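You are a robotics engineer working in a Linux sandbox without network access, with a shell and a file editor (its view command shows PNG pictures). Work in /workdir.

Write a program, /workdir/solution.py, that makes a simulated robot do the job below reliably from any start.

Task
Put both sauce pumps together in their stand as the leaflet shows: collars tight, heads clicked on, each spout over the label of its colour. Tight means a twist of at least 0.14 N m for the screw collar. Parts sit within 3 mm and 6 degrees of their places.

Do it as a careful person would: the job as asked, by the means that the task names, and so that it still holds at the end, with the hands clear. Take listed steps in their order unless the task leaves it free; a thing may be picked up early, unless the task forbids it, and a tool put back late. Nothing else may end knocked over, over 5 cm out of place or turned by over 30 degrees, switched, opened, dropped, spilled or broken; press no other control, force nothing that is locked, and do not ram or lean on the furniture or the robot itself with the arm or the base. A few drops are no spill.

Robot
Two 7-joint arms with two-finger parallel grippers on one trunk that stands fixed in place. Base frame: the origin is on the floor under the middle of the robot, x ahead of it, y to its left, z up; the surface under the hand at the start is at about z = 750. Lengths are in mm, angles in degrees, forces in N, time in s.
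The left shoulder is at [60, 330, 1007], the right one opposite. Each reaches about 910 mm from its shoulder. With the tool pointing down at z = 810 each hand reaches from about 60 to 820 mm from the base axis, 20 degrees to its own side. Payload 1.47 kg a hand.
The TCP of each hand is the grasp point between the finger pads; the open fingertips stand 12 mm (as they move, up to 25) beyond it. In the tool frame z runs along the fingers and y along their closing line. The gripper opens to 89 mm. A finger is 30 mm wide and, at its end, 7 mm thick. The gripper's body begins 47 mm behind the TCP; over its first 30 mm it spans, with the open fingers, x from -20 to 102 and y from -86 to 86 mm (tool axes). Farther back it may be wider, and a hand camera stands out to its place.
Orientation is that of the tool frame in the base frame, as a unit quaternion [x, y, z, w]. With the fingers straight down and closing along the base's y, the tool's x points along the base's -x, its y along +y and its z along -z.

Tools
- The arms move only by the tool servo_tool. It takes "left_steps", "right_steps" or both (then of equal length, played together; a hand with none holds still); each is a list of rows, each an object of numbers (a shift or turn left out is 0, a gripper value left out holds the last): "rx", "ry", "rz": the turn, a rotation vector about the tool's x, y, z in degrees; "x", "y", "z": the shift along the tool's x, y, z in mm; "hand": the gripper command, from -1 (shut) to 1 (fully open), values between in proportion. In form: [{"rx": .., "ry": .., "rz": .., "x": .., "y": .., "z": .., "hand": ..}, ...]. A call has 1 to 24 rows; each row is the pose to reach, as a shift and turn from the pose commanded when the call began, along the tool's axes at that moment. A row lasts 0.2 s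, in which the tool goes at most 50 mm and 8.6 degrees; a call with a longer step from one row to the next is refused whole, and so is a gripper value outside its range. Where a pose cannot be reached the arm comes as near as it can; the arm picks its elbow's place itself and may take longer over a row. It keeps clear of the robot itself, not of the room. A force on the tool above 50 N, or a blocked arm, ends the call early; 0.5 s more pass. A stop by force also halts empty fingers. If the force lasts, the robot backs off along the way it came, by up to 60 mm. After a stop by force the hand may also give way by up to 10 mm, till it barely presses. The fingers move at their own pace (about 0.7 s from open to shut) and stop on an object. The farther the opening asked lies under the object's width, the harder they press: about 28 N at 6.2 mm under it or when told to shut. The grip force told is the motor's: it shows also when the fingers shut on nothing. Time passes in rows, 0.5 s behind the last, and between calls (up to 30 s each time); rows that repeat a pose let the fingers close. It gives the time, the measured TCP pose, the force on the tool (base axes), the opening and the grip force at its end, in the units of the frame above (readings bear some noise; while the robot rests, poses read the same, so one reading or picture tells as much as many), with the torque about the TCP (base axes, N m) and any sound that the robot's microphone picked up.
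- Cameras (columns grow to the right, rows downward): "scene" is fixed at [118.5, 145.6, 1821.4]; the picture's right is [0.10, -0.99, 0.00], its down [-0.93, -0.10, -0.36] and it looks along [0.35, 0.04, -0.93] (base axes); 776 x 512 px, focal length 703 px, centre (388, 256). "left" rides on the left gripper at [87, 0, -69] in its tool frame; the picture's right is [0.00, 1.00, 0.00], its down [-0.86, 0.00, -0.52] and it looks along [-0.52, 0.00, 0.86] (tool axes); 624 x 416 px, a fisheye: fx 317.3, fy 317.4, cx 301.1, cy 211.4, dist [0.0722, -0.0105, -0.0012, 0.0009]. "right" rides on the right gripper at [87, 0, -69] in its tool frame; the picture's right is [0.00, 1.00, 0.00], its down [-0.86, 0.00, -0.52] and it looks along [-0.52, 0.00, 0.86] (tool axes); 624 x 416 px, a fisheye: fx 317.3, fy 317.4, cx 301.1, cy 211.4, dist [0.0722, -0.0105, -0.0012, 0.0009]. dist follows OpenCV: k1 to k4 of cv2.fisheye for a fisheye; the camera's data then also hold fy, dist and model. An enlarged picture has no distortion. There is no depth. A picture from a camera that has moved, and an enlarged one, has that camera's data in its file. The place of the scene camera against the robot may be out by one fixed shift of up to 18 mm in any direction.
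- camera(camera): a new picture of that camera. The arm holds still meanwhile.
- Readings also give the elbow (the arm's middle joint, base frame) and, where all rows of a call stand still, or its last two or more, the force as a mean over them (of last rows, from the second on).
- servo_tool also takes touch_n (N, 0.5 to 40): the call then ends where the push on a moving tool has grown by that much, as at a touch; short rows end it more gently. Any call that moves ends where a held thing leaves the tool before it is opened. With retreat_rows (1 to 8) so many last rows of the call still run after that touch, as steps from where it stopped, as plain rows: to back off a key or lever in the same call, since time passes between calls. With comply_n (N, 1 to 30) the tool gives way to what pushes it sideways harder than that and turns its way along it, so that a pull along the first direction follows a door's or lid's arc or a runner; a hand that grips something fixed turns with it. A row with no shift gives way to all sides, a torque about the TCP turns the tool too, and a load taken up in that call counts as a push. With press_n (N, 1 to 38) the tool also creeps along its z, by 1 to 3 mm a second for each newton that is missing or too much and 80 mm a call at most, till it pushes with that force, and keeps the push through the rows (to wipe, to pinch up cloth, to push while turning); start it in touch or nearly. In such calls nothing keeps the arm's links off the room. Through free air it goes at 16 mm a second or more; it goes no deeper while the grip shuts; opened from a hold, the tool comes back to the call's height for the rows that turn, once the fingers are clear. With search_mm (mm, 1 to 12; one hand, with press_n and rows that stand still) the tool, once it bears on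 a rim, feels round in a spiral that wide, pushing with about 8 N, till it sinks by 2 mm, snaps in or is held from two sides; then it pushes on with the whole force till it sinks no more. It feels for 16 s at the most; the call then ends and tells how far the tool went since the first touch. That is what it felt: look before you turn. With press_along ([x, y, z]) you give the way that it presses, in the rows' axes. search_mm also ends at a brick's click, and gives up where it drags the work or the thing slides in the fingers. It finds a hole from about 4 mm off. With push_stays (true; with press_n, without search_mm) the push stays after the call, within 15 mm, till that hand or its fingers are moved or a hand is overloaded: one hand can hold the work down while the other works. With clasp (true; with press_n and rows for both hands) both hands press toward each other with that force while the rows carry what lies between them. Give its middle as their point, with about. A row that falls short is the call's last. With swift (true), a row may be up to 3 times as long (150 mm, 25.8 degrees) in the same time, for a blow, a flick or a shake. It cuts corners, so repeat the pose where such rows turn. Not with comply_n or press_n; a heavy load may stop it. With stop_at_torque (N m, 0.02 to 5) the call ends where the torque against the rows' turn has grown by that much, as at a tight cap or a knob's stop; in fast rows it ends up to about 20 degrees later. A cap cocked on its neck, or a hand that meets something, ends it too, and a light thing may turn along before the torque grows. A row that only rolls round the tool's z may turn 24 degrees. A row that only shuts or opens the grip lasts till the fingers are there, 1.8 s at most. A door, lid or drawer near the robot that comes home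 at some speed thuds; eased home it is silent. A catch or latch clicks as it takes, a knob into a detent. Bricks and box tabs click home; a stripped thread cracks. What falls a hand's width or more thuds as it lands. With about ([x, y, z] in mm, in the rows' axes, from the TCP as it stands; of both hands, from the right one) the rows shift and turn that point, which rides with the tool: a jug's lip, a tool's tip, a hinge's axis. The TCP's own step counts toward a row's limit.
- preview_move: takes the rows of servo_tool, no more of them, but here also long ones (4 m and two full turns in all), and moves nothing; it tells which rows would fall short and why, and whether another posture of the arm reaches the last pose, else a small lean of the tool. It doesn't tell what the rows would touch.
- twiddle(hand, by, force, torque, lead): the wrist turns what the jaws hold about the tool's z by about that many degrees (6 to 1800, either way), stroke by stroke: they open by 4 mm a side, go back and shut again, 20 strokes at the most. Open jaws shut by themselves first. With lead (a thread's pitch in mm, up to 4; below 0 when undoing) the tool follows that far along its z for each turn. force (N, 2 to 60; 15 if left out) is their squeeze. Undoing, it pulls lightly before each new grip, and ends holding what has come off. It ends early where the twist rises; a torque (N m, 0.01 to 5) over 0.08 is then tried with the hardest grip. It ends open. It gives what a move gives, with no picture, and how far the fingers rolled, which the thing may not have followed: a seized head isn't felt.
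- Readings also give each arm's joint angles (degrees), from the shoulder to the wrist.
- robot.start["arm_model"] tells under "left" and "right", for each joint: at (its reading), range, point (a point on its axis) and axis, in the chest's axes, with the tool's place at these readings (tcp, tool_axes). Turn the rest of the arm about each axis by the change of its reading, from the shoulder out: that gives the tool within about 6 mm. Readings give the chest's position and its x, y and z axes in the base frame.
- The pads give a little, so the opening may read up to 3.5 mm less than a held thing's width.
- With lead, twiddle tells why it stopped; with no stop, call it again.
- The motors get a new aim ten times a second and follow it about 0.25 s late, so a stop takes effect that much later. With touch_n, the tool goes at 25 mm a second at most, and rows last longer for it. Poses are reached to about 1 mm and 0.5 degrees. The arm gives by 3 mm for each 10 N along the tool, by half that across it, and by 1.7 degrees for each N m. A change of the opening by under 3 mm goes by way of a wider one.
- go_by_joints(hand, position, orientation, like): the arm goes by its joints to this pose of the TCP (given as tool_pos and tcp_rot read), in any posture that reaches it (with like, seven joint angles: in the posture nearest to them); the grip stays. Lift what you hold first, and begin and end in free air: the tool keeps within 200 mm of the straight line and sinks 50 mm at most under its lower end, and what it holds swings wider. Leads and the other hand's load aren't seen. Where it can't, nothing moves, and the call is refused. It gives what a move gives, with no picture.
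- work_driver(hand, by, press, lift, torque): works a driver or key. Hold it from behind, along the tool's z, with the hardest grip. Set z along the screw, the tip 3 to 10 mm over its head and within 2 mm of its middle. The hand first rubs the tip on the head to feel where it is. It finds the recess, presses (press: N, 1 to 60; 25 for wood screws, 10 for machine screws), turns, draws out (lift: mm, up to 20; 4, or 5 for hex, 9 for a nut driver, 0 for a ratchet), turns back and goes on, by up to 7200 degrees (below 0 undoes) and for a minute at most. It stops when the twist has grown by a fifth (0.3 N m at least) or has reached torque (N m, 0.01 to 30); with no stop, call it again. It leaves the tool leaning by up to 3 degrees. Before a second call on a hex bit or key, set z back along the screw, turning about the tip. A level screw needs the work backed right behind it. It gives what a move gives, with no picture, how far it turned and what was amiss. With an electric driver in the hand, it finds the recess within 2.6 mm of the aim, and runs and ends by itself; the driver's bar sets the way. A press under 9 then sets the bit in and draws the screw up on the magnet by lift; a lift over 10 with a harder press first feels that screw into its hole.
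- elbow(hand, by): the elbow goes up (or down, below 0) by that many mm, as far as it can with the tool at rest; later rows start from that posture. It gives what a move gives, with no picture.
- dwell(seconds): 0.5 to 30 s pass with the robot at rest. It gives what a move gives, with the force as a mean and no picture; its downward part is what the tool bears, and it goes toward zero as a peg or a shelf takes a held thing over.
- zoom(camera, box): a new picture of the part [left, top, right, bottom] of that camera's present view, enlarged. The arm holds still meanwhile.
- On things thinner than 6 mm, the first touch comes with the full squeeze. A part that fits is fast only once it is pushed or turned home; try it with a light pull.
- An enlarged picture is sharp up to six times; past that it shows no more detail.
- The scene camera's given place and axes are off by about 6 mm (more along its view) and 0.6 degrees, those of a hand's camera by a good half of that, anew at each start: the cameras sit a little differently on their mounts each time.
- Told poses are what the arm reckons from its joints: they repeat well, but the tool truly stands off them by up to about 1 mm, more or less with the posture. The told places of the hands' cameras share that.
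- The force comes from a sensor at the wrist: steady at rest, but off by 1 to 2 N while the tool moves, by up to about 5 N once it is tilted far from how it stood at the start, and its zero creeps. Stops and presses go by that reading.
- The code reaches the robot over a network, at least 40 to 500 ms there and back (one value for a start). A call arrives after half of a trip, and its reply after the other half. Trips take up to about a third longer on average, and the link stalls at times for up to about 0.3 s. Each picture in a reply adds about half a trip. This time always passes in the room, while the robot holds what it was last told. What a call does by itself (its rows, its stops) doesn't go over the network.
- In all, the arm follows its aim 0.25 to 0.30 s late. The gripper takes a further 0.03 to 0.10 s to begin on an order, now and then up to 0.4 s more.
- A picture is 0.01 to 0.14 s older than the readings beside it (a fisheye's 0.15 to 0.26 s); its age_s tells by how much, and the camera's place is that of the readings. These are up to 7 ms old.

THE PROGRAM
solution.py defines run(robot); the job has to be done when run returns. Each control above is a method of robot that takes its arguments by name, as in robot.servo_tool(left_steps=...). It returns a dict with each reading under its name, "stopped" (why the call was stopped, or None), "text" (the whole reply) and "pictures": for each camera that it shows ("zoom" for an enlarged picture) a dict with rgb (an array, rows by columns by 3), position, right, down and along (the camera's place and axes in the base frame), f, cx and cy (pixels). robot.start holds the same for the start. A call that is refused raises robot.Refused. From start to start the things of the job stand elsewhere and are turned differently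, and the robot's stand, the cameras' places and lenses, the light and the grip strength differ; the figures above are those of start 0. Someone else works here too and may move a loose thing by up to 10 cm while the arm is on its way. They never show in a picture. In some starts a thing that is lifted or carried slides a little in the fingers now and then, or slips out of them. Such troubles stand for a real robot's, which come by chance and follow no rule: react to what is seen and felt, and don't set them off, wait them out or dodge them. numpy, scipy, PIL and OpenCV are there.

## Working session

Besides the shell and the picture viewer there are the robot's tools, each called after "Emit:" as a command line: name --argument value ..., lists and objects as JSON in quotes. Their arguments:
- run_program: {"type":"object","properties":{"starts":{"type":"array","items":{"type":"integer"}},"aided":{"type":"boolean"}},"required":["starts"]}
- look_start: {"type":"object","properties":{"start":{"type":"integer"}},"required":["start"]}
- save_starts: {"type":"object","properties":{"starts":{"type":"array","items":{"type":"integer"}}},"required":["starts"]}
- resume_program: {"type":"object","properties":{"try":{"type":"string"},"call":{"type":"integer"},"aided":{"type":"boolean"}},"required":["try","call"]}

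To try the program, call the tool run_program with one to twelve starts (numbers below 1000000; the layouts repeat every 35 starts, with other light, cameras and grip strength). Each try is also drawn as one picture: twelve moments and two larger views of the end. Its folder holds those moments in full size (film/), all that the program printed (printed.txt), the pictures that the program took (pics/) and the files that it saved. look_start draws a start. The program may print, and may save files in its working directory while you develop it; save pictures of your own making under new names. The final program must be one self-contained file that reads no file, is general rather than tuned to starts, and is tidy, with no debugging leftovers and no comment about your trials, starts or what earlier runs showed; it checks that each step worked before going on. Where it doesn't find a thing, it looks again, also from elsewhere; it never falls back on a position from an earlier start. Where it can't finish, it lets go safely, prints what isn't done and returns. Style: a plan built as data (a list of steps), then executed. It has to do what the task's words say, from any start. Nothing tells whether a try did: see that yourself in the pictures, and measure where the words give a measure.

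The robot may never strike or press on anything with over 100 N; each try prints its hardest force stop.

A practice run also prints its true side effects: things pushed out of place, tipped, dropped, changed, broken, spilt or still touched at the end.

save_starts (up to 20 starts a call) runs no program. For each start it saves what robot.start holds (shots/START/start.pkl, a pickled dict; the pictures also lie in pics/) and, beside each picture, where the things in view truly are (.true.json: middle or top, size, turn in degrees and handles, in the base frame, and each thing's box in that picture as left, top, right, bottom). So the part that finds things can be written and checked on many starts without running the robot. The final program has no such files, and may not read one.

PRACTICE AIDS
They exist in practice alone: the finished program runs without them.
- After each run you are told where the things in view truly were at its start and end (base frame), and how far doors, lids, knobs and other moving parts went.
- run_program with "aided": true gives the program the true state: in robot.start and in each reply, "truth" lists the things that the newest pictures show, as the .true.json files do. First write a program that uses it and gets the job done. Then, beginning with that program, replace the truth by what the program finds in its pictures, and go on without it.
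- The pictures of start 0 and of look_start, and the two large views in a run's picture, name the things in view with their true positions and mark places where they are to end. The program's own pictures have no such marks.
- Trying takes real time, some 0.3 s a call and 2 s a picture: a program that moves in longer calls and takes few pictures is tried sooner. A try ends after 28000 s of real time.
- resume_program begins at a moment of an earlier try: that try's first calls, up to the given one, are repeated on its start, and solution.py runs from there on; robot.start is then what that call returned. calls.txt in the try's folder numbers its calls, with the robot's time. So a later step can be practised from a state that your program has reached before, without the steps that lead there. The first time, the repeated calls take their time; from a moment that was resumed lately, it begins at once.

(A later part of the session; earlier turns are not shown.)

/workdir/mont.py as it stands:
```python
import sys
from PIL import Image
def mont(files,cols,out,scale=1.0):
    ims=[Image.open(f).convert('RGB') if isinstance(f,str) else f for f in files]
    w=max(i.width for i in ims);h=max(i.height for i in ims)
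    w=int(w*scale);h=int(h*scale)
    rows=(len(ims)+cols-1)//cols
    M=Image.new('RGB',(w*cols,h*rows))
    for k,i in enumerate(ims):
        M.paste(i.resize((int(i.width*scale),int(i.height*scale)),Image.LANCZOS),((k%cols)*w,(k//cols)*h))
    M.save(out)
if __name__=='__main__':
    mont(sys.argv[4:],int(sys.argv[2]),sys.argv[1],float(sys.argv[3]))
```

View /workdir/v/a.png

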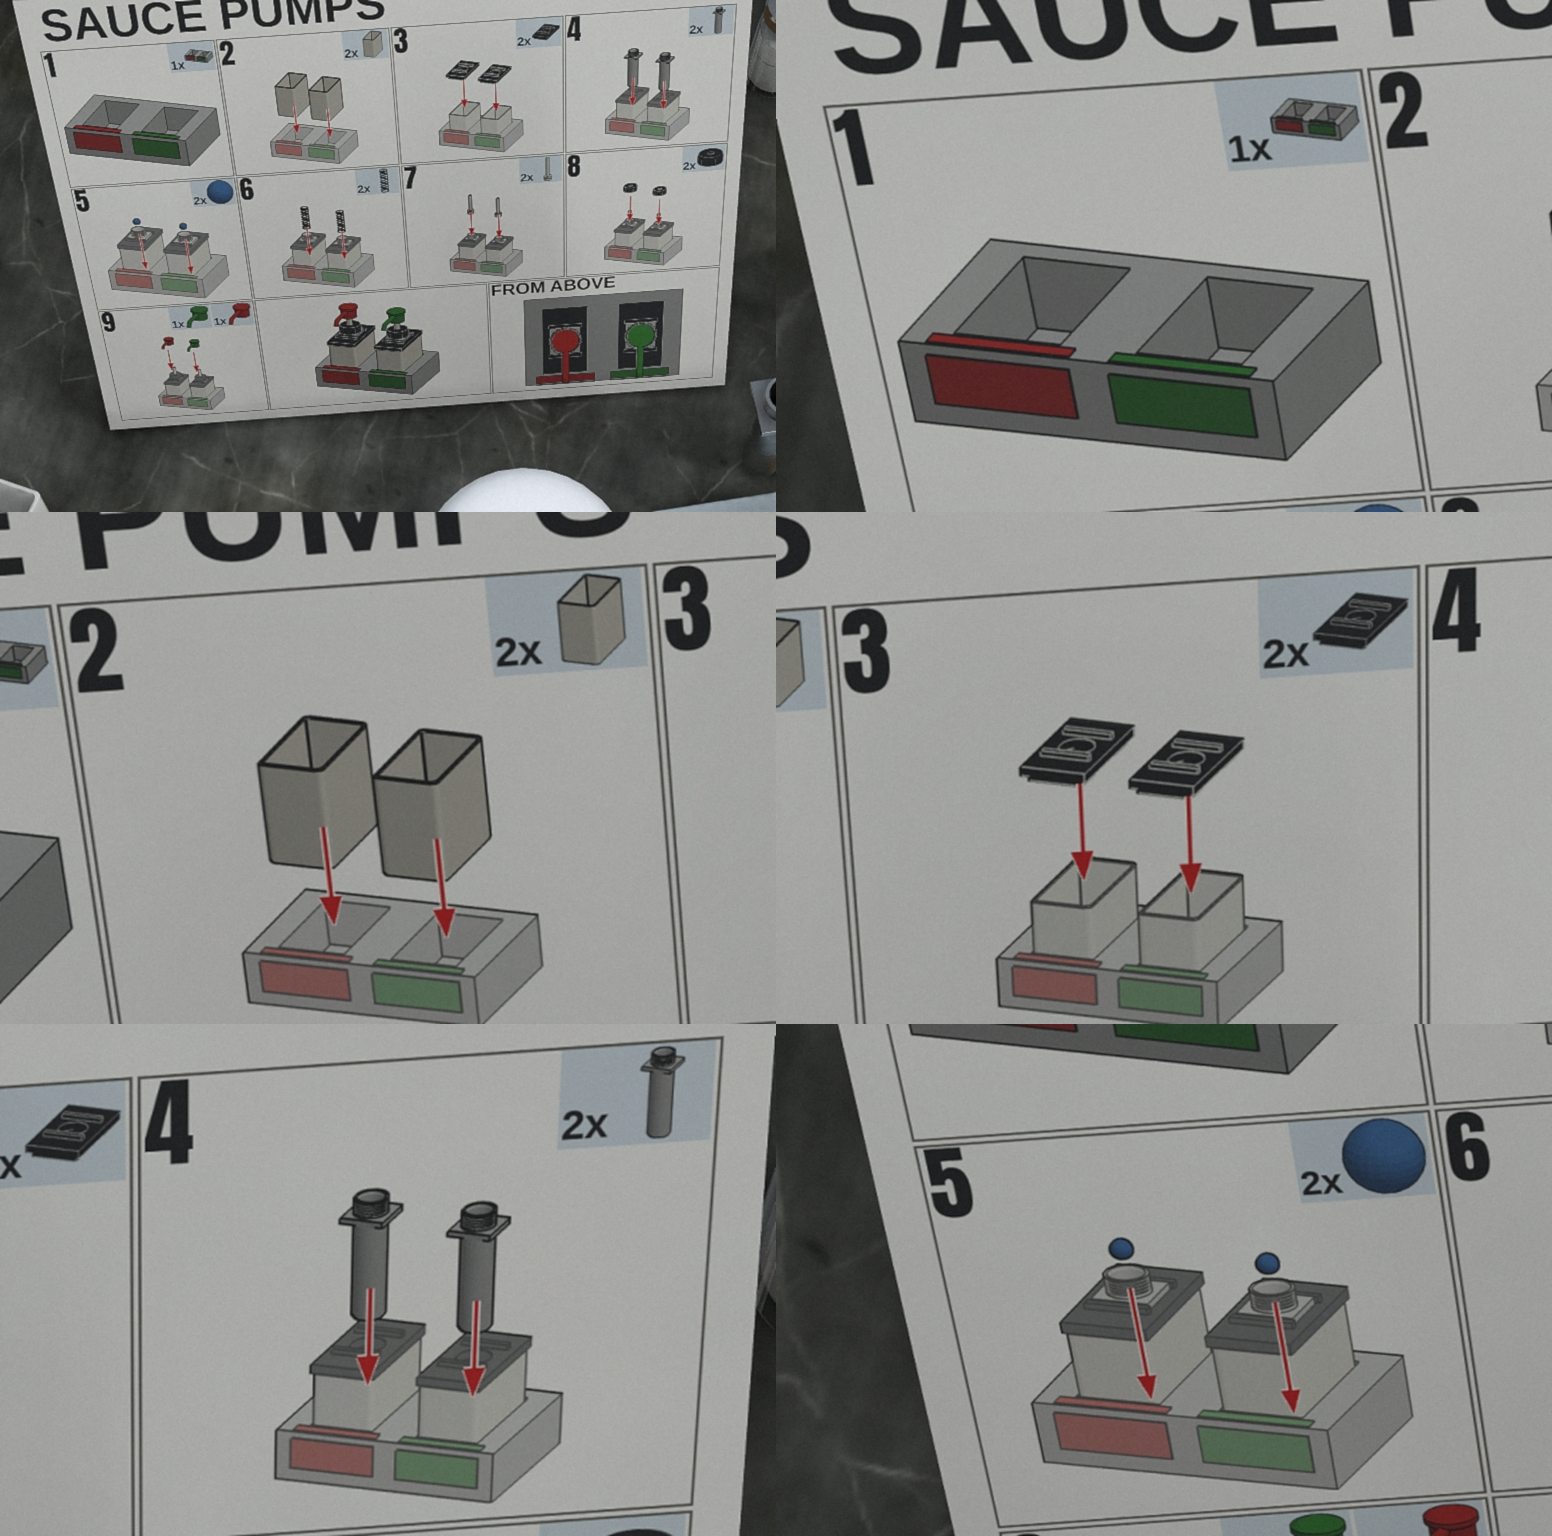

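View /workdir/v/b.png

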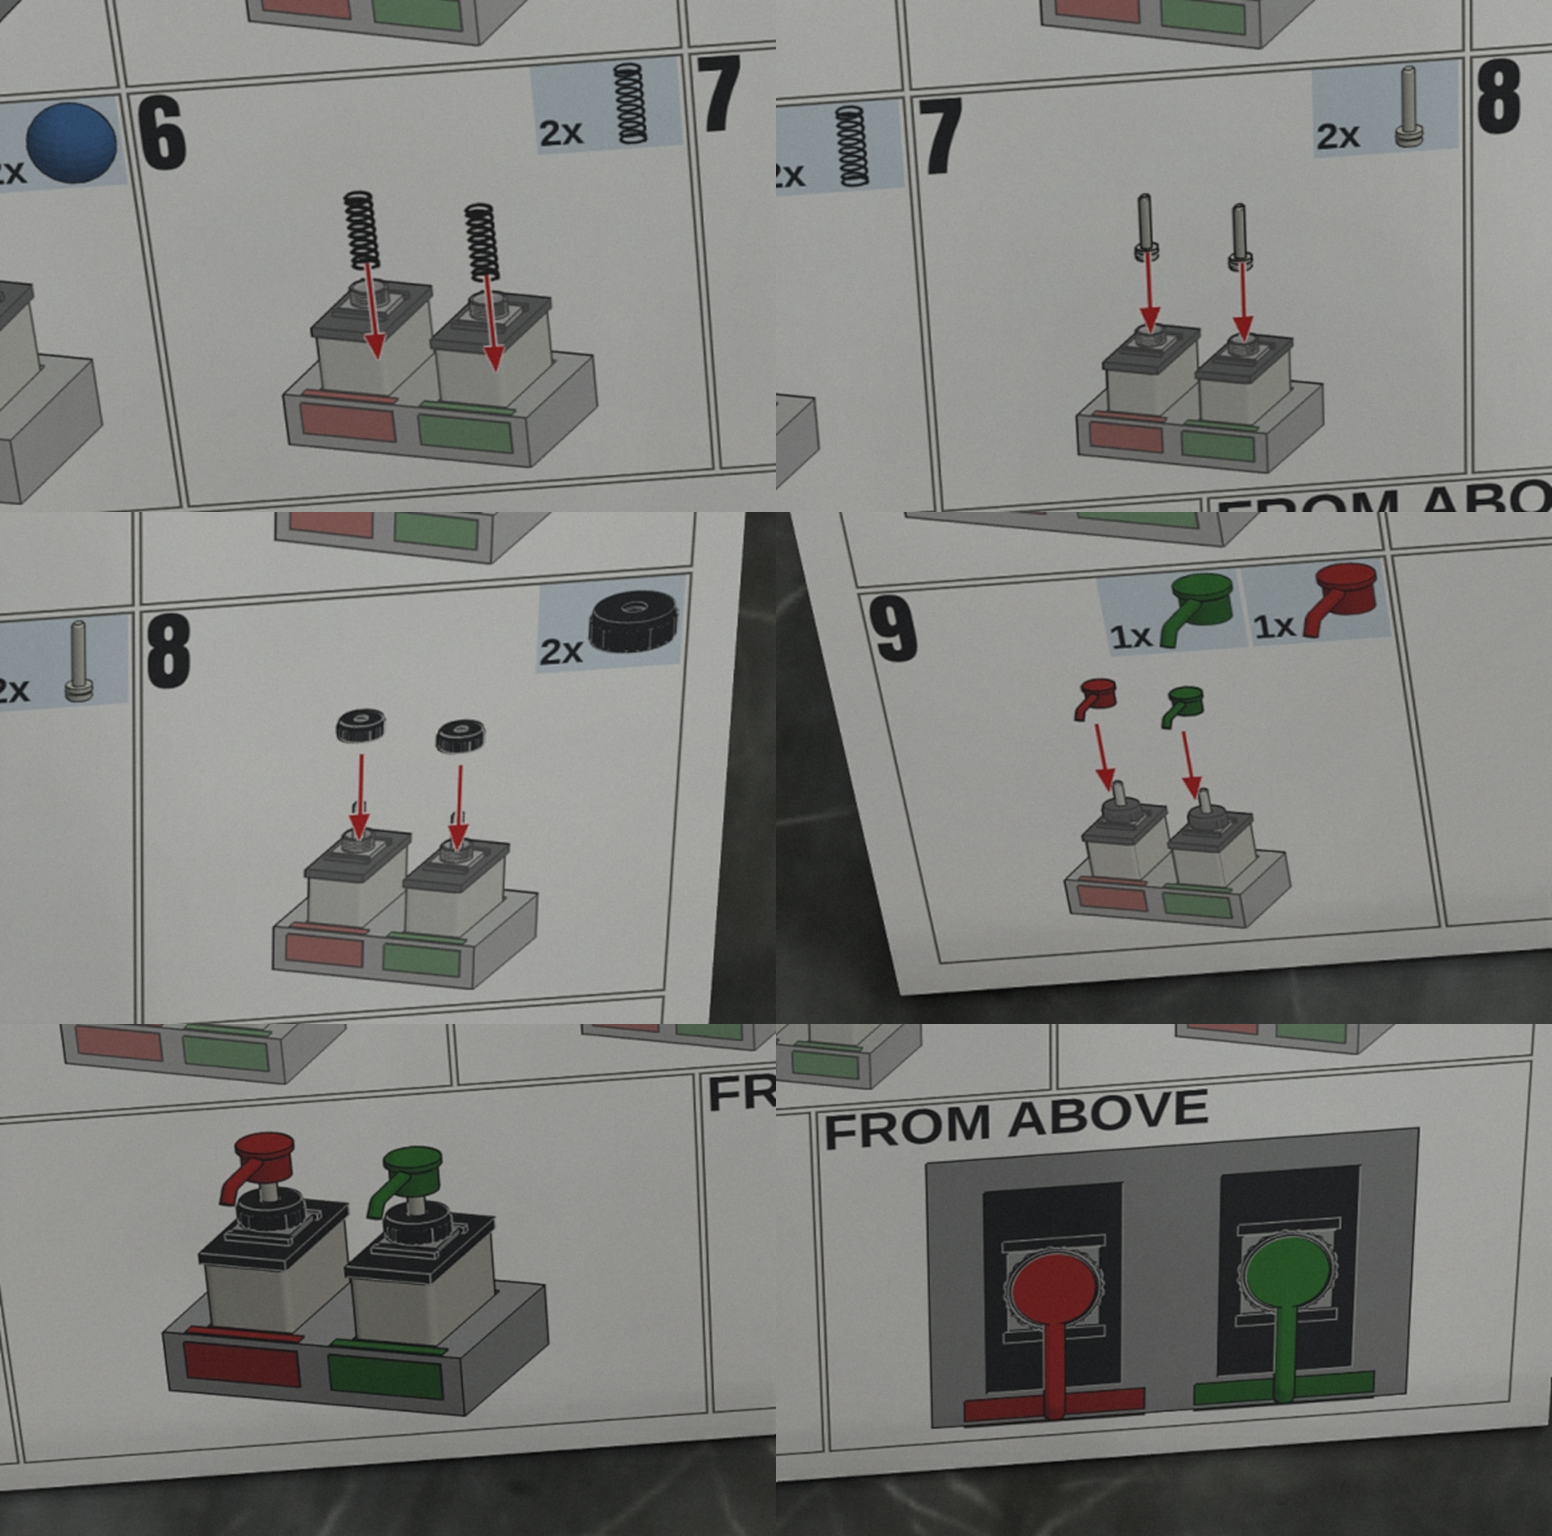

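View /workdir/runs/005_start1/film.png

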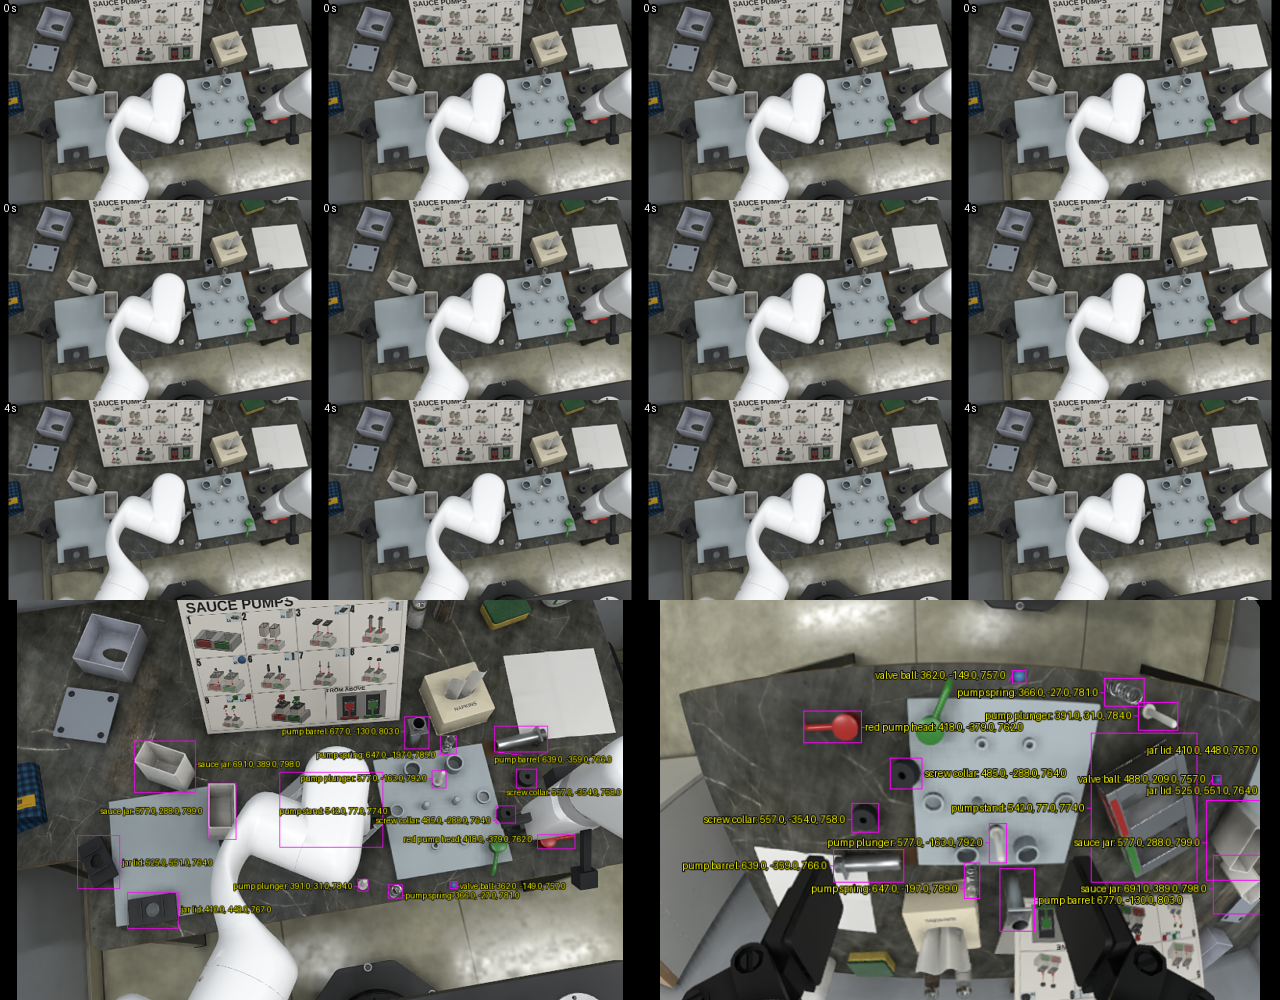

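```bash
cd /workdir; cat > truth.py <<'E'
import json,pickle
def things(s):
    out=[]
    for c in ['scene','left','right']:
        d=json.load(open(f'shots/{s}/pics/000_{c}.true.json'))
        for t in d['things']:
            if not any(o['name']==t['name'] and o['centre']==t['centre'] for o in out): out.append(t)
    return out
E
python3 -c "
from truth import *
import collections
by=collections.defaultdict(list)
for s in range(35):
    T=things(s)
    for t in T: by[t['name']].append((s,t))
for n,l in by.items():
    print('##',n,len(l),set(tuple(t['size']) for s,t in l), set(k for s,t in l for k in t))
    print(' | '.join('%d:(%d,%d,%d) y%d t%d'%(s,*t['centre'],t['yaw'],t['tilt']) for s,t in l))
"

```

```text
## pump stand 35 {(190.0, 124.0, 48.0)} {'tilt', 'yaw', 'box', 'size', 'name', 'foot_top_z', 'centre'}
0:(498,236,774) y28 t0 | 1:(542,77,774) y34 t0 | 2:(656,205,774) y-97 t0 | 3:(515,130,774) y-97 t0 | 4:(540,188,774) y84 t0 | 5:(501,106,774) y-105 t0 | 6:(602,201,774) y-92 t0 | 7:(530,137,774) y153 t0 | 8:(616,150,774) y-95 t0 | 9:(552,82,774) y-92 t0 | 10:(748,189,774) y74 t0 | 11:(561,222,774) y94 t0 | 12:(645,147,774) y-108 t0 | 13:(520,99,774) y-94 t0 | 14:(615,235,774) y-90 t0 | 15:(548,75,774) y-84 t0 | 16:(491,138,774) y-166 t0 | 17:(596,126,774) y-91 t0 | 18:(484,233,774) y73 t0 | 19:(606,132,774) y-90 t0 | 20:(371,465,774) y54 t0 | 21:(462,268,774) y-7 t0 | 22:(589,74,774) y77 t0 | 23:(665,235,774) y-90 t0 | 24:(644,309,774) y-87 t0 | 25:(501,109,774) y-100 t0 | 26:(571,127,774) y78 t0 | 27:(541,182,774) y-91 t0 | 28:(624,290,774) y-20 t0 | 29:(617,81,774) y-98 t0 | 30:(643,293,774) y-175 t0 | 31:(716,141,774) y-98 t0 | 32:(556,188,774) y-178 t0 | 33:(599,197,774) y96 t0 | 34:(619,244,774) y-4 t0
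## sauce jar 70 {(52.0, 92.0, 88.0)} {'tilt', 'yaw', 'box', 'size', 'name', 'foot_top_z', 'centre'}
0:(636,614,802) y-111 t0 | 0:(627,459,802) y79 t0 | 1:(691,389,798) y-30 t6 | 1:(577,288,799) y-96 t12 | 2:(729,576,800) y-52 t8 | 2:(703,465,802) y-86 t0 | 3:(594,505,800) y-40 t7 | 3:(544,309,802) y77 t0 | 4:(585,472,802) y128 t0 | 4:(389,266,794) y-32 t0 | 5:(594,466,802) y-82 t0 | 5:(751,445,794) y-26 t0 | 6:(461,253,794) y124 t0 | 6:(429,395,799) y5 t13 | 7:(659,442,802) y-129 t0 | 7:(578,328,802) y-104 t0 | 8:(636,369,802) y165 t0 | 8:(456,222,794) y-16 t0 | 9:(424,462,802) y-104 t0 | 9:(628,362,802) y-48 t0 | 10:(801,590,799) y176 t7 | 10:(712,599,799) y156 t5 | 11:(486,612,802) y-176 t0 | 11:(692,530,794) y24 t0 | 12:(538,558,798) y85 t9 | 12:(759,440,794) y73 t0 | 13:(557,489,799) y-99 t12 | 13:(698,399,794) y97 t0 | 14:(752,523,798) y-25 t11 | 14:(466,597,802) y92 t0 | 15:(662,455,801) y63 t8 | 15:(635,327,802) y-15 t0 | 16:(544,529,802) y111 t0 | 16:(535,329,802) y149 t0 | 17:(736,413,797) y-174 t9 | 17:(509,278,798) y76 t7 | 18:(626,567,799) y-80 t6 | 18:(448,424,802) y-28 t0 | 19:(664,508,802) y76 t0 | 19:(473,163,794) y-153 t0 | 20:(21,730,802) y176 t0 | 20:(258,711,802) y52 t0 | 21:(691,553,798) y6 t12 | 21:(600,453,802) y-94 t0 | 22:(708,437,794) y167 t0 | 22:(569,437,802) y-139 t0 | 23:(607,573,802) y-101 t0 | 23:(518,246,794) y138 t0 | 24:(528,545,802) y131 t0 | 24:(782,584,798) y-157 t6 | 25:(613,432,802) y-108 t0 | 25:(579,305,799) y-91 t13 | 26:(607,519,802) y-122 t0 | 26:(647,394,802) y-167 t0 | 27:(520,627,799) y72 t8 | 27:(551,489,802) y-168 t0 | 28:(681,649,799) y-1 t6 | 28:(847,564,794) y172 t0 | 29:(531,450,802) y-169 t0 | 29:(628,289,802) y163 t0 | 30:(514,525,802) y-95 t0 | 30:(602,658,802) y8 t0 | 31:(782,422,798) y-115 t5 | 31:(639,352,802) y10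 t0 | 32:(684,513,799) y62 t6 | 32:(558,352,800) y135 t8 | 33:(626,586,802) y-40 t0 | 33:(584,472,802) y-96 t0 | 34:(464,648,798) y105 t11 | 34:(679,615,802) y-150 t0
## jar lid 70 {(54.0, 94.0, 19.0)} {'tilt', 'yaw', 'box', 'size', 'name', 'foot_top_z', 'centre'}
0:(486,565,767) y-14 t0 | 0:(455,401,765) y-70 t8 | 1:(525,551,764) y-70 t8 | 1:(410,448,767) y0 t0 | 2:(598,541,767) y105 t0 | 2:(593,436,767) y-77 t0 | 3:(431,463,767) y164 t0 | 3:(387,317,767) y-79 t0 | 4:(447,409,767) y20 t0 | 4:(627,606,764) y34 t8 | 5:(492,520,765) y-13 t8 | 5:(529,285,765) y38 t8 | 6:(656,405,767) y104 t0 | 6:(694,529,767) y-12 t0 | 7:(442,443,767) y125 t0 | 7:(421,286,764) y86 t13 | 8:(477,479,767) y54 t0 | 8:(497,355,767) y-178 t0 | 9:(556,514,764) y-42 t6 | 9:(421,311,767) y37 t0 | 10:(608,497,767) y39 t0 | 10:(653,366,767) y-168 t0 | 11:(344,580,767) y15 t0 | 11:(435,410,767) y98 t0 | 12:(492,180,759) y-154 t0 | 12:(466,283,760) y91 t3 | 13:(423,461,767) y90 t0 | 13:(495,262,767) y84 t0 | 14:(618,373,763) y89 t11 | 14:(468,243,759) y56 t0 | 15:(410,448,767) y2 t0 | 15:(448,245,765) y-50 t8 | 16:(353,532,765) y-156 t8 | 16:(378,268,759) y92 t0 | 17:(544,462,767) y-131 t0 | 17:(645,453,767) y-174 t0 | 18:(614,451,764) y-159 t7 | 18:(343,135,759) y-9 t0 | 19:(627,414,767) y77 t0 | 19:(444,336,767) y145 t0 | 20:(245,900,759) y-152 t0 | 20:(175,585,765) y110 t7 | 21:(474,626,765) y90 t15 | 21:(445,538,767) y90 t0 | 22:(436,424,767) y-118 t0 | 22:(616,228,766) y-87 t15 | 23:(723,402,767) y-100 t0 | 23:(559,398,765) y175 t8 | 24:(546,669,767) y-87 t0 | 24:(514,303,759) y-155 t0 | 25:(474,500,767) y-85 t0 | 25:(434,289,765) y-170 t7 | 26:(495,491,767) y37 t0 | 26:(429,352,767) y-167 t0 | 27:(353,557,767) y9 t0 | 27:(407,251,759) y-102 t0 | 28:(539,619,765) y172 t8 | 28:(592,486,767) y-24 t0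 | 29:(421,408,767) y-64 t0 | 29:(489,235,764) y12 t7 | 30:(649,486,767) y-42 t10 | 30:(445,309,759) y157 t0 | 31:(527,515,767) y48 t0 | 31:(559,242,759) y103 t0 | 32:(492,550,767) y37 t0 | 32:(419,427,767) y-6 t0 | 33:(506,591,767) y-14 t0 | 33:(640,372,759) y-47 t0 | 34:(452,263,759) y94 t0 | 34:(539,392,765) y115 t7
## pump barrel 70 {(36.0, 36.0, 106.0)} {'tilt', 'yaw', 'box', 'size', 'name', 'foot_top_z', 'centre'}
0:(661,103,803) y-66 t0 | 0:(469,-88,811) y-165 t0 | 1:(639,-359,766) y-177 t87 | 1:(677,-130,803) y-180 t0 | 2:(590,-63,811) y-28 t0 | 2:(783,-350,766) y5 t87 | 3:(346,-268,811) y-71 t0 | 3:(413,-226,811) y79 t0 | 4:(618,-42,803) y-3 t0 | 4:(389,160,803) y68 t0 | 5:(460,-110,811) y2 t0 | 5:(589,-184,811) y-96 t0 | 6:(718,153,803) y-56 t0 | 6:(604,-130,811) y17 t0 | 7:(572,-350,803) y-160 t0 | 7:(490,-8,803) y80 t0 | 8:(472,118,803) y115 t0 | 8:(555,-210,811) y110 t0 | 9:(480,-187,811) y62 t0 | 9:(619,-131,811) y-164 t0 | 10:(791,-74,811) y33 t0 | 10:(598,-338,803) y65 t0 | 11:(588,-155,811) y136 t0 | 11:(605,84,803) y90 t0 | 12:(528,-340,803) y121 t0 | 12:(443,28,803) y-77 t0 | 13:(383,19,803) y-43 t0 | 13:(396,-390,803) y-126 t0 | 14:(639,-181,811) y178 t0 | 14:(605,89,785) y-7 t61 | 15:(668,-176,803) y-88 t0 | 15:(575,-385,803) y49 t0 | 16:(621,-20,803) y180 t0 | 16:(545,-328,803) y61 t0 | 17:(800,-122,803) y137 t0 | 17:(698,-270,811) y101 t0 | 18:(455,-226,811) y96 t0 | 18:(620,-54,803) y175 t0 | 19:(676,-332,803) y-144 t0 | 19:(551,-322,803) y-175 t0 | 20:(639,450,803) y173 t0 | 20:(761,236,803) y49 t0 | 21:(400,138,803) y137 t0 | 21:(560,-55,811) y127 t0 | 22:(435,-31,803) y-139 t0 | 22:(567,-387,803) y158 t0 | 23:(518,128,803) y99 t0 | 23:(722,-67,811) y-160 t0 | 24:(773,27,803) y44 t0 | 24:(664,72,811) y123 t0 | 25:(573,-160,811) y83 t0 | 25:(376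,-79,803) y-157 t0 | 26:(639,-261,811) y17 t0 | 26:(455,-160,811) y20 t0 | 27:(469,42,803) y27 t0 | 27:(351,-76,811) y40 t0 | 28:(495,108,803) y-175 t0 | 28:(586,128,803) y-65 t0 | 29:(374,-248,803) y-78 t0 | 29:(618,-400,766) y-95 t87 | 30:(423,103,803) y-129 t0 | 30:(524,177,803) y43 t0 | 31:(531,-56,811) y65 t0 | 31:(470,-211,803) y92 t0 | 32:(594,-201,811) y2 t0 | 32:(539,42,803) y-60 t0 | 33:(670,-240,766) y33 t87 | 33:(665,40,803) y2 t0 | 34:(666,-64,811) y6 t0 | 34:(666,-245,803) y85 t0
## valve ball 70 {(14.0, 14.0, 14.0)} {'tilt', 'yaw', 'box', 'size', 'name', 'foot_top_z', 'centre'}
0:(572,-59,765) y-108 t0 | 0:(649,-219,757) y-136 t0 | 1:(488,209,757) y75 t0 | 1:(362,-149,757) y27 t0 | 2:(476,-155,757) y75 t0 | 2:(764,-81,757) y-24 t0 | 3:(469,-37,757) y131 t0 | 3:(401,-24,757) y100 t0 | 4:(476,-41,765) y11 t0 | 4:(469,-114,765) y-76 t0 | 5:(592,-142,765) y-89 t0 | 5:(719,36,757) y-38 t0 | 6:(432,181,757) y-8 t0 | 6:(639,10,765) y-22 t0 | 7:(574,-59,765) y29 t0 | 7:(562,-263,765) y81 t0 | 8:(558,6,757) y116 t0 | 8:(690,-73,765) y132 t0 | 9:(659,-379,757) y4 t0 | 9:(470,-240,765) y-59 t0 | 10:(758,48,757) y0 t0 | 10:(606,154,757) y171 t0 | 11:(381,227,757) y-25 t0 | 11:(493,-80,765) y32 t0 | 12:(458,82,757) y79 t0 | 12:(480,-76,765) y72 t0 | 13:(510,-36,757) y-130 t0 | 13:(593,-310,765) y142 t0 | 14:(576,112,757) y-109 t0 | 14:(695,-44,765) y45 t0 | 15:(438,-239,773) y76 t0 | 15:(626,-365,757) y109 t0 | 16:(413,-318,757) y137 t0 | 16:(633,-111,757) y-119 t0 | 17:(577,-157,765) y114 t87 | 17:(493,33,757) y135 t0 | 18:(332,237,757) y-81 t0 | 18:(493,-60,765) y-42 t0 | 19:(739,-145,757) y-152 t0 | 19:(594,-298,757) y-176 t0 | 20:(542,306,765) y136 t0 | 20:(520,396,765) y-163 t0 | 21:(620,76,757) y68 t0 | 21:(623,-78,765) y-13 t0 | 22:(360,-294,757) y75 t0 | 22:(405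,-229,765) y-74 t0 | 23:(641,-130,765) y59 t0 | 23:(458,-73,757) y-111 t0 | 24:(612,-187,757) y-179 t0 | 24:(513,-98,765) y-4 t0 | 25:(488,-194,765) y80 t0 | 25:(394,124,757) y137 t0 | 26:(359,-69,757) y-31 t0 | 26:(381,-127,757) y25 t0 | 27:(350,126,757) y-94 t0 | 27:(507,-301,757) y-179 t0 | 28:(785,119,757) y74 t0 | 28:(701,78,757) y-94 t0 | 29:(466,-50,757) y80 t0 | 29:(533,-194,765) y-154 t0 | 30:(578,181,757) y61 t0 | 30:(473,206,757) y-37 t0 | 31:(473,191,757) y-15 t0 | 31:(614,-168,765) y-12 t0 | 32:(686,14,757) y-91 t0 | 32:(497,97,757) y76 t0 | 33:(415,42,765) y86 t0 | 33:(626,-57,765) y91 t0 | 34:(455,-119,765) y-14 t0 | 34:(414,-157,757) y114 t0
## pump spring 70 {(19.0, 18.0, 62.0)} {'tilt', 'yaw', 'box', 'size', 'name', 'foot_top_z', 'centre'}
0:(504,103,781) y22 t0 | 0:(606,-240,781) y132 t0 | 1:(647,-197,789) y-49 t0 | 1:(366,-27,781) y-55 t0 | 2:(514,74,781) y-9 t0 | 2:(646,56,781) y-100 t0 | 3:(364,-51,781) y176 t0 | 3:(629,-41,781) y-139 t0 | 4:(422,1,789) y36 t0 | 4:(558,-91,789) y36 t0 | 5:(714,-341,781) y153 t0 | 5:(450,-231,789) y93 t0 | 6:(649,65,781) y39 t0 | 6:(644,-342,781) y-159 t0 | 7:(374,-13,781) y53 t0 | 7:(526,-92,789) y14 t0 | 8:(585,-327,781) y-140 t0 | 8:(543,-274,789) y3 t0 | 9:(667,80,781) y54 t0 | 9:(662,-343,759) y87 t90 | 10:(629,-135,789) y-165 t0 | 10:(756,-240,781) y-93 t0 | 11:(468,-280,781) y-163 t0 | 11:(643,8,759) y89 t90 | 12:(709,5,781) y-24 t0 | 12:(682,-82,789) y71 t0 | 13:(573,-380,781) y141 t0 | 13:(506,-171,789) y78 t0 | 14:(683,-94,789) y-33 t0 | 14:(632,-87,789) y18 t0 | 15:(539,-273,789) y10 t0 | 15:(680,67,781) y-58 t0 | 16:(328,155,781) y-152 t0 | 16:(556,-3,781) y47 t0 | 17:(494,-12,781) y-86 t0 | 17:(715,33,781) y-157 t0 | 18:(368,-67,789) y116 t0 | 18:(434,76,781) y-42 t0 | 19:(454,-160,789) y-176 t0 | 19:(438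,68,781) y64 t0 | 20:(480,234,789) y-22 t0 | 20:(443,255,789) y175 t0 | 21:(490,96,781) y-25 t0 | 21:(685,197,781) y-103 t0 | 22:(643,-61,781) y-53 t0 | 22:(376,61,781) y-155 t0 | 23:(786,130,781) y-131 t0 | 23:(680,33,789) y-159 t0 | 24:(708,-18,789) y149 t0 | 24:(580,-2,789) y63 t0 | 25:(597,-366,781) y118 t0 | 25:(616,-158,789) y2 t0 | 26:(456,101,781) y-87 t0 | 26:(475,-322,781) y-2 t0 | 27:(453,-277,759) y-9 t90 | 27:(383,167,781) y122 t0 | 28:(775,178,781) y-18 t0 | 28:(481,241,781) y37 t0 | 29:(532,-80,781) y128 t0 | 29:(511,-365,781) y-89 t0 | 30:(539,435,781) y-120 t0 | 30:(699,-174,781) y14 t0 | 31:(588,-333,781) y16 t0 | 31:(783,-101,759) y91 t90 | 32:(365,-13,781) y79 t0 | 32:(639,-274,781) y-178 t0 | 33:(413,183,781) y94 t0 | 33:(435,133,781) y179 t0 | 34:(543,-176,789) y139 t0 | 34:(439,195,781) y73 t0
## pump plunger 70 {(20.0, 20.0, 68.0)} {'tilt', 'yaw', 'box', 'size', 'name', 'foot_top_z', 'centre'}
0:(734,-22,784) y58 t0 | 0:(684,-210,758) y41 t95 | 1:(391,31,784) y-136 t0 | 1:(577,-163,792) y150 t0 | 2:(538,173,784) y-105 t0 | 2:(655,-284,758) y176 t95 | 3:(395,-122,792) y-147 t0 | 3:(458,-216,792) y90 t0 | 4:(412,96,784) y-110 t0 | 4:(427,-277,784) y53 t0 | 5:(702,-47,784) y75 t0 | 5:(657,-254,792) y7 t0 | 6:(457,133,784) y-18 t0 | 6:(624,-25,792) y-156 t0 | 7:(672,60,784) y100 t0 | 7:(666,-345,784) y58 t0 | 8:(649,-321,784) y19 t0 | 8:(422,-216,784) y56 t0 | 9:(451,91,784) y88 t0 | 9:(403,-225,792) y-141 t0 | 10:(525,56,784) y82 t0 | 10:(640,-75,792) y75 t0 | 11:(445,314,784) y91 t0 | 11:(373,176,784) y121 t0 | 12:(416,-231,784) y34 t0 | 12:(690,-346,784) y126 t0 | 13:(437,-291,792) y-134 t0 | 13:(476,-435,784) y108 t0 | 14:(429,60,784) y-5 t0 | 14:(624,-245,784) y77 t0 | 15:(387,72,784) y-130 t0 | 15:(440,15,784) y-166 t0 | 16:(349,112,784) y164 t0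 | 16:(460,-369,784) y-75 t0 | 17:(452,78,784) y-137 t0 | 17:(694,-87,792) y78 t0 | 18:(549,-226,792) y81 t0 | 18:(620,-169,786) y120 t26 | 19:(628,-235,792) y5 t0 | 19:(715,31,784) y19 t0 | 20:(328,613,784) y20 t0 | 20:(708,335,792) y-6 t0 | 21:(416,-32,792) y-104 t0 | 21:(691,151,784) y168 t0 | 22:(482,-282,792) y33 t0 | 22:(491,-218,792) y-111 t0 | 23:(765,183,784) y-122 t0 | 23:(549,-256,784) y51 t0 | 24:(494,-142,784) y6 t0 | 24:(562,-87,792) y-19 t0 | 25:(627,149,784) y137 t0 | 25:(589,-321,784) y174 t0 | 26:(429,-340,784) y-178 t0 | 26:(523,-373,784) y94 t0 | 27:(504,322,784) y99 t0 | 27:(445,167,784) y111 t0 | 28:(587,-93,792) y-51 t0 | 28:(705,124,784) y-28 t0 | 29:(403,-382,784) y-21 t0 | 29:(602,-207,792) y-91 t0 | 30:(730,19,784) y-24 t0 | 30:(488,43,792) y-78 t0 | 31:(617,-29,784) y54 t0 | 31:(554,5,784) y164 t0 | 32:(535,-291,784) y-147 t0 | 32:(448,51,784) y-90 t0 | 33:(510,-126,792) y61 t0 | 33:(558,-308,758) y-34 t95 | 34:(501,111,784) y-83 t0 | 34:(664,59,792) y70 t0
## screw collar 70 {(38.0, 38.0, 16.0)} {'tilt', 'yaw', 'box', 'size', 'name', 'foot_top_z', 'centre'}
0:(553,69,763) y107 t19 | 0:(555,-125,766) y-14 t0 | 1:(485,-288,764) y59 t19 | 1:(557,-354,758) y27 t0 | 2:(784,190,758) y81 t0 | 2:(472,-83,762) y120 t13 | 3:(530,-194,766) y-43 t0 | 3:(636,-143,758) y5 t0 | 4:(596,-284,758) y97 t0 | 4:(332,-32,766) y-23 t0 | 5:(657,202,758) y-56 t0 | 5:(653,-327,758) y-2 t0 | 6:(588,-318,758) y-44 t0 | 6:(692,-25,766) y50 t0 | 7:(660,-120,763) y20 t17 | 7:(459,-349,758) y-80 t0 | 8:(736,78,758) y11 t0 | 8:(759,-133,758) y-133 t0 | 9:(666,-34,758) y-175 t0 | 9:(736,-170,758) y-26 t0 | 10:(550,175,758) y89 t0 | 10:(525,-225,762) y116 t14 | 11:(377,282,758) y-76 t0 | 11:(561,-225,758) y90 t0 | 12:(452,-338,758) y118 t0 | 12:(630,-295,762) y19 t15 | 13:(400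,-51,758) y30 t0 | 13:(484,-373,758) y-170 t0 | 14:(438,-137,764) y125 t21 | 14:(683,93,758) y94 t0 | 15:(602,-296,766) y-39 t0 | 15:(467,-426,758) y-51 t0 | 16:(509,-230,766) y81 t0 | 16:(433,-173,766) y-18 t0 | 17:(545,-335,758) y-178 t0 | 17:(478,-108,766) y40 t0 | 18:(528,86,758) y95 t0 | 18:(371,-282,758) y-138 t0 | 19:(428,-69,763) y-165 t16 | 19:(461,-251,766) y179 t0 | 20:(488,580,758) y-147 t0 | 20:(714,186,758) y-62 t0 | 21:(471,33,766) y-81 t0 | 21:(607,224,758) y-84 t0 | 22:(430,69,758) y-127 t0 | 22:(682,-147,758) y90 t0 | 23:(704,-274,758) y85 t0 | 23:(629,-238,758) y90 t0 | 24:(612,162,758) y125 t0 | 24:(690,-180,758) y-110 t0 | 25:(518,-359,758) y28 t0 | 25:(418,-289,763) y-174 t18 | 26:(629,-53,766) y158 t0 | 26:(546,-317,758) y68 t0 | 27:(423,-286,758) y8 t0 | 27:(445,-135,766) y164 t0 | 28:(757,6,764) y-35 t20 | 28:(561,10,766) y-134 t0 | 29:(631,-91,766) y135 t0 | 29:(396,-139,766) y37 t0 | 30:(624,104,766) y174 t0 | 30:(629,-27,766) y138 t0 | 31:(639,-294,763) y-167 t15 | 31:(735,-335,758) y34 t0 | 32:(444,-296,758) y88 t0 | 32:(607,56,758) y89 t0 | 33:(397,-70,766) y-8 t0 | 33:(531,-258,758) y24 t0 | 34:(544,42,766) y-47 t0 | 34:(599,116,758) y160 t0
## red pump head 35 {(33.0, 79.0, 25.0)} {'tilt', 'yaw', 'box', 'size', 'name', 'foot_top_z', 'centre'}
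0:(486,-13,770) y113 t0 | 1:(418,-379,762) y0 t0 | 2:(571,-318,762) y55 t0 | 3:(377,66,762) y-101 t0 | 4:(433,-348,762) y110 t0 | 5:(513,-202,770) y-41 t0 | 6:(525,30,766) y-137 t14 | 7:(454,-88,770) y-100 t0 | 8:(550,-151,770) y-96 t0 | 9:(434,10,762) y-151 t0 | 10:(755,-321,762) y-15 t0 | 11:(327,-68,762) y176 t0 | 12:(442,-78,770) y179 t0 | 13:(592,-103,766) y-101 t5 | 14:(489,-43,770) y58 t0 | 15:(584,-117,770) y179 t0 | 16:(427,-36,770) y-124 t0 | 17:(579,-115,770) y-61 t0 | 18:(515,-137,770) y169 t0 | 19:(503,-47,766) y-14 t5 | 20:(398,318,770) y-64 t0 | 21:(362,-115,761) y-56 t83 | 22:(561,-97,766) y-2 t5 | 23:(641,99,762) y-93 t0 | 24:(498,11,770) y164 t0 | 25:(616,38,762) y3 t0 | 26:(418,182,762) y-167 t0 | 27:(404,-213,770) y68 t0 | 28:(457,-9,762) y-170 t0 | 29:(479,51,762) y35 t0 | 30:(517,-214,762) y-145 t0 | 31:(519,63,762) y-81 t0 | 32:(404,-121,770) y37 t0 | 33:(409,263,762) y125 t0 | 34:(607,29,770) y-179 t0
```

```bash
cd /workdir; python3 mont.py v/a.png 2 1 $(for s in 2 3 4 14 20 21; do echo shots/$s/pics/000_scene.png; done); python3 mont.py v/b.png 2 1 $(for s in 10 18 28 29 31 33; do echo shots/$s/pics/000_scene.png; done)
```

```text
(no output)
```

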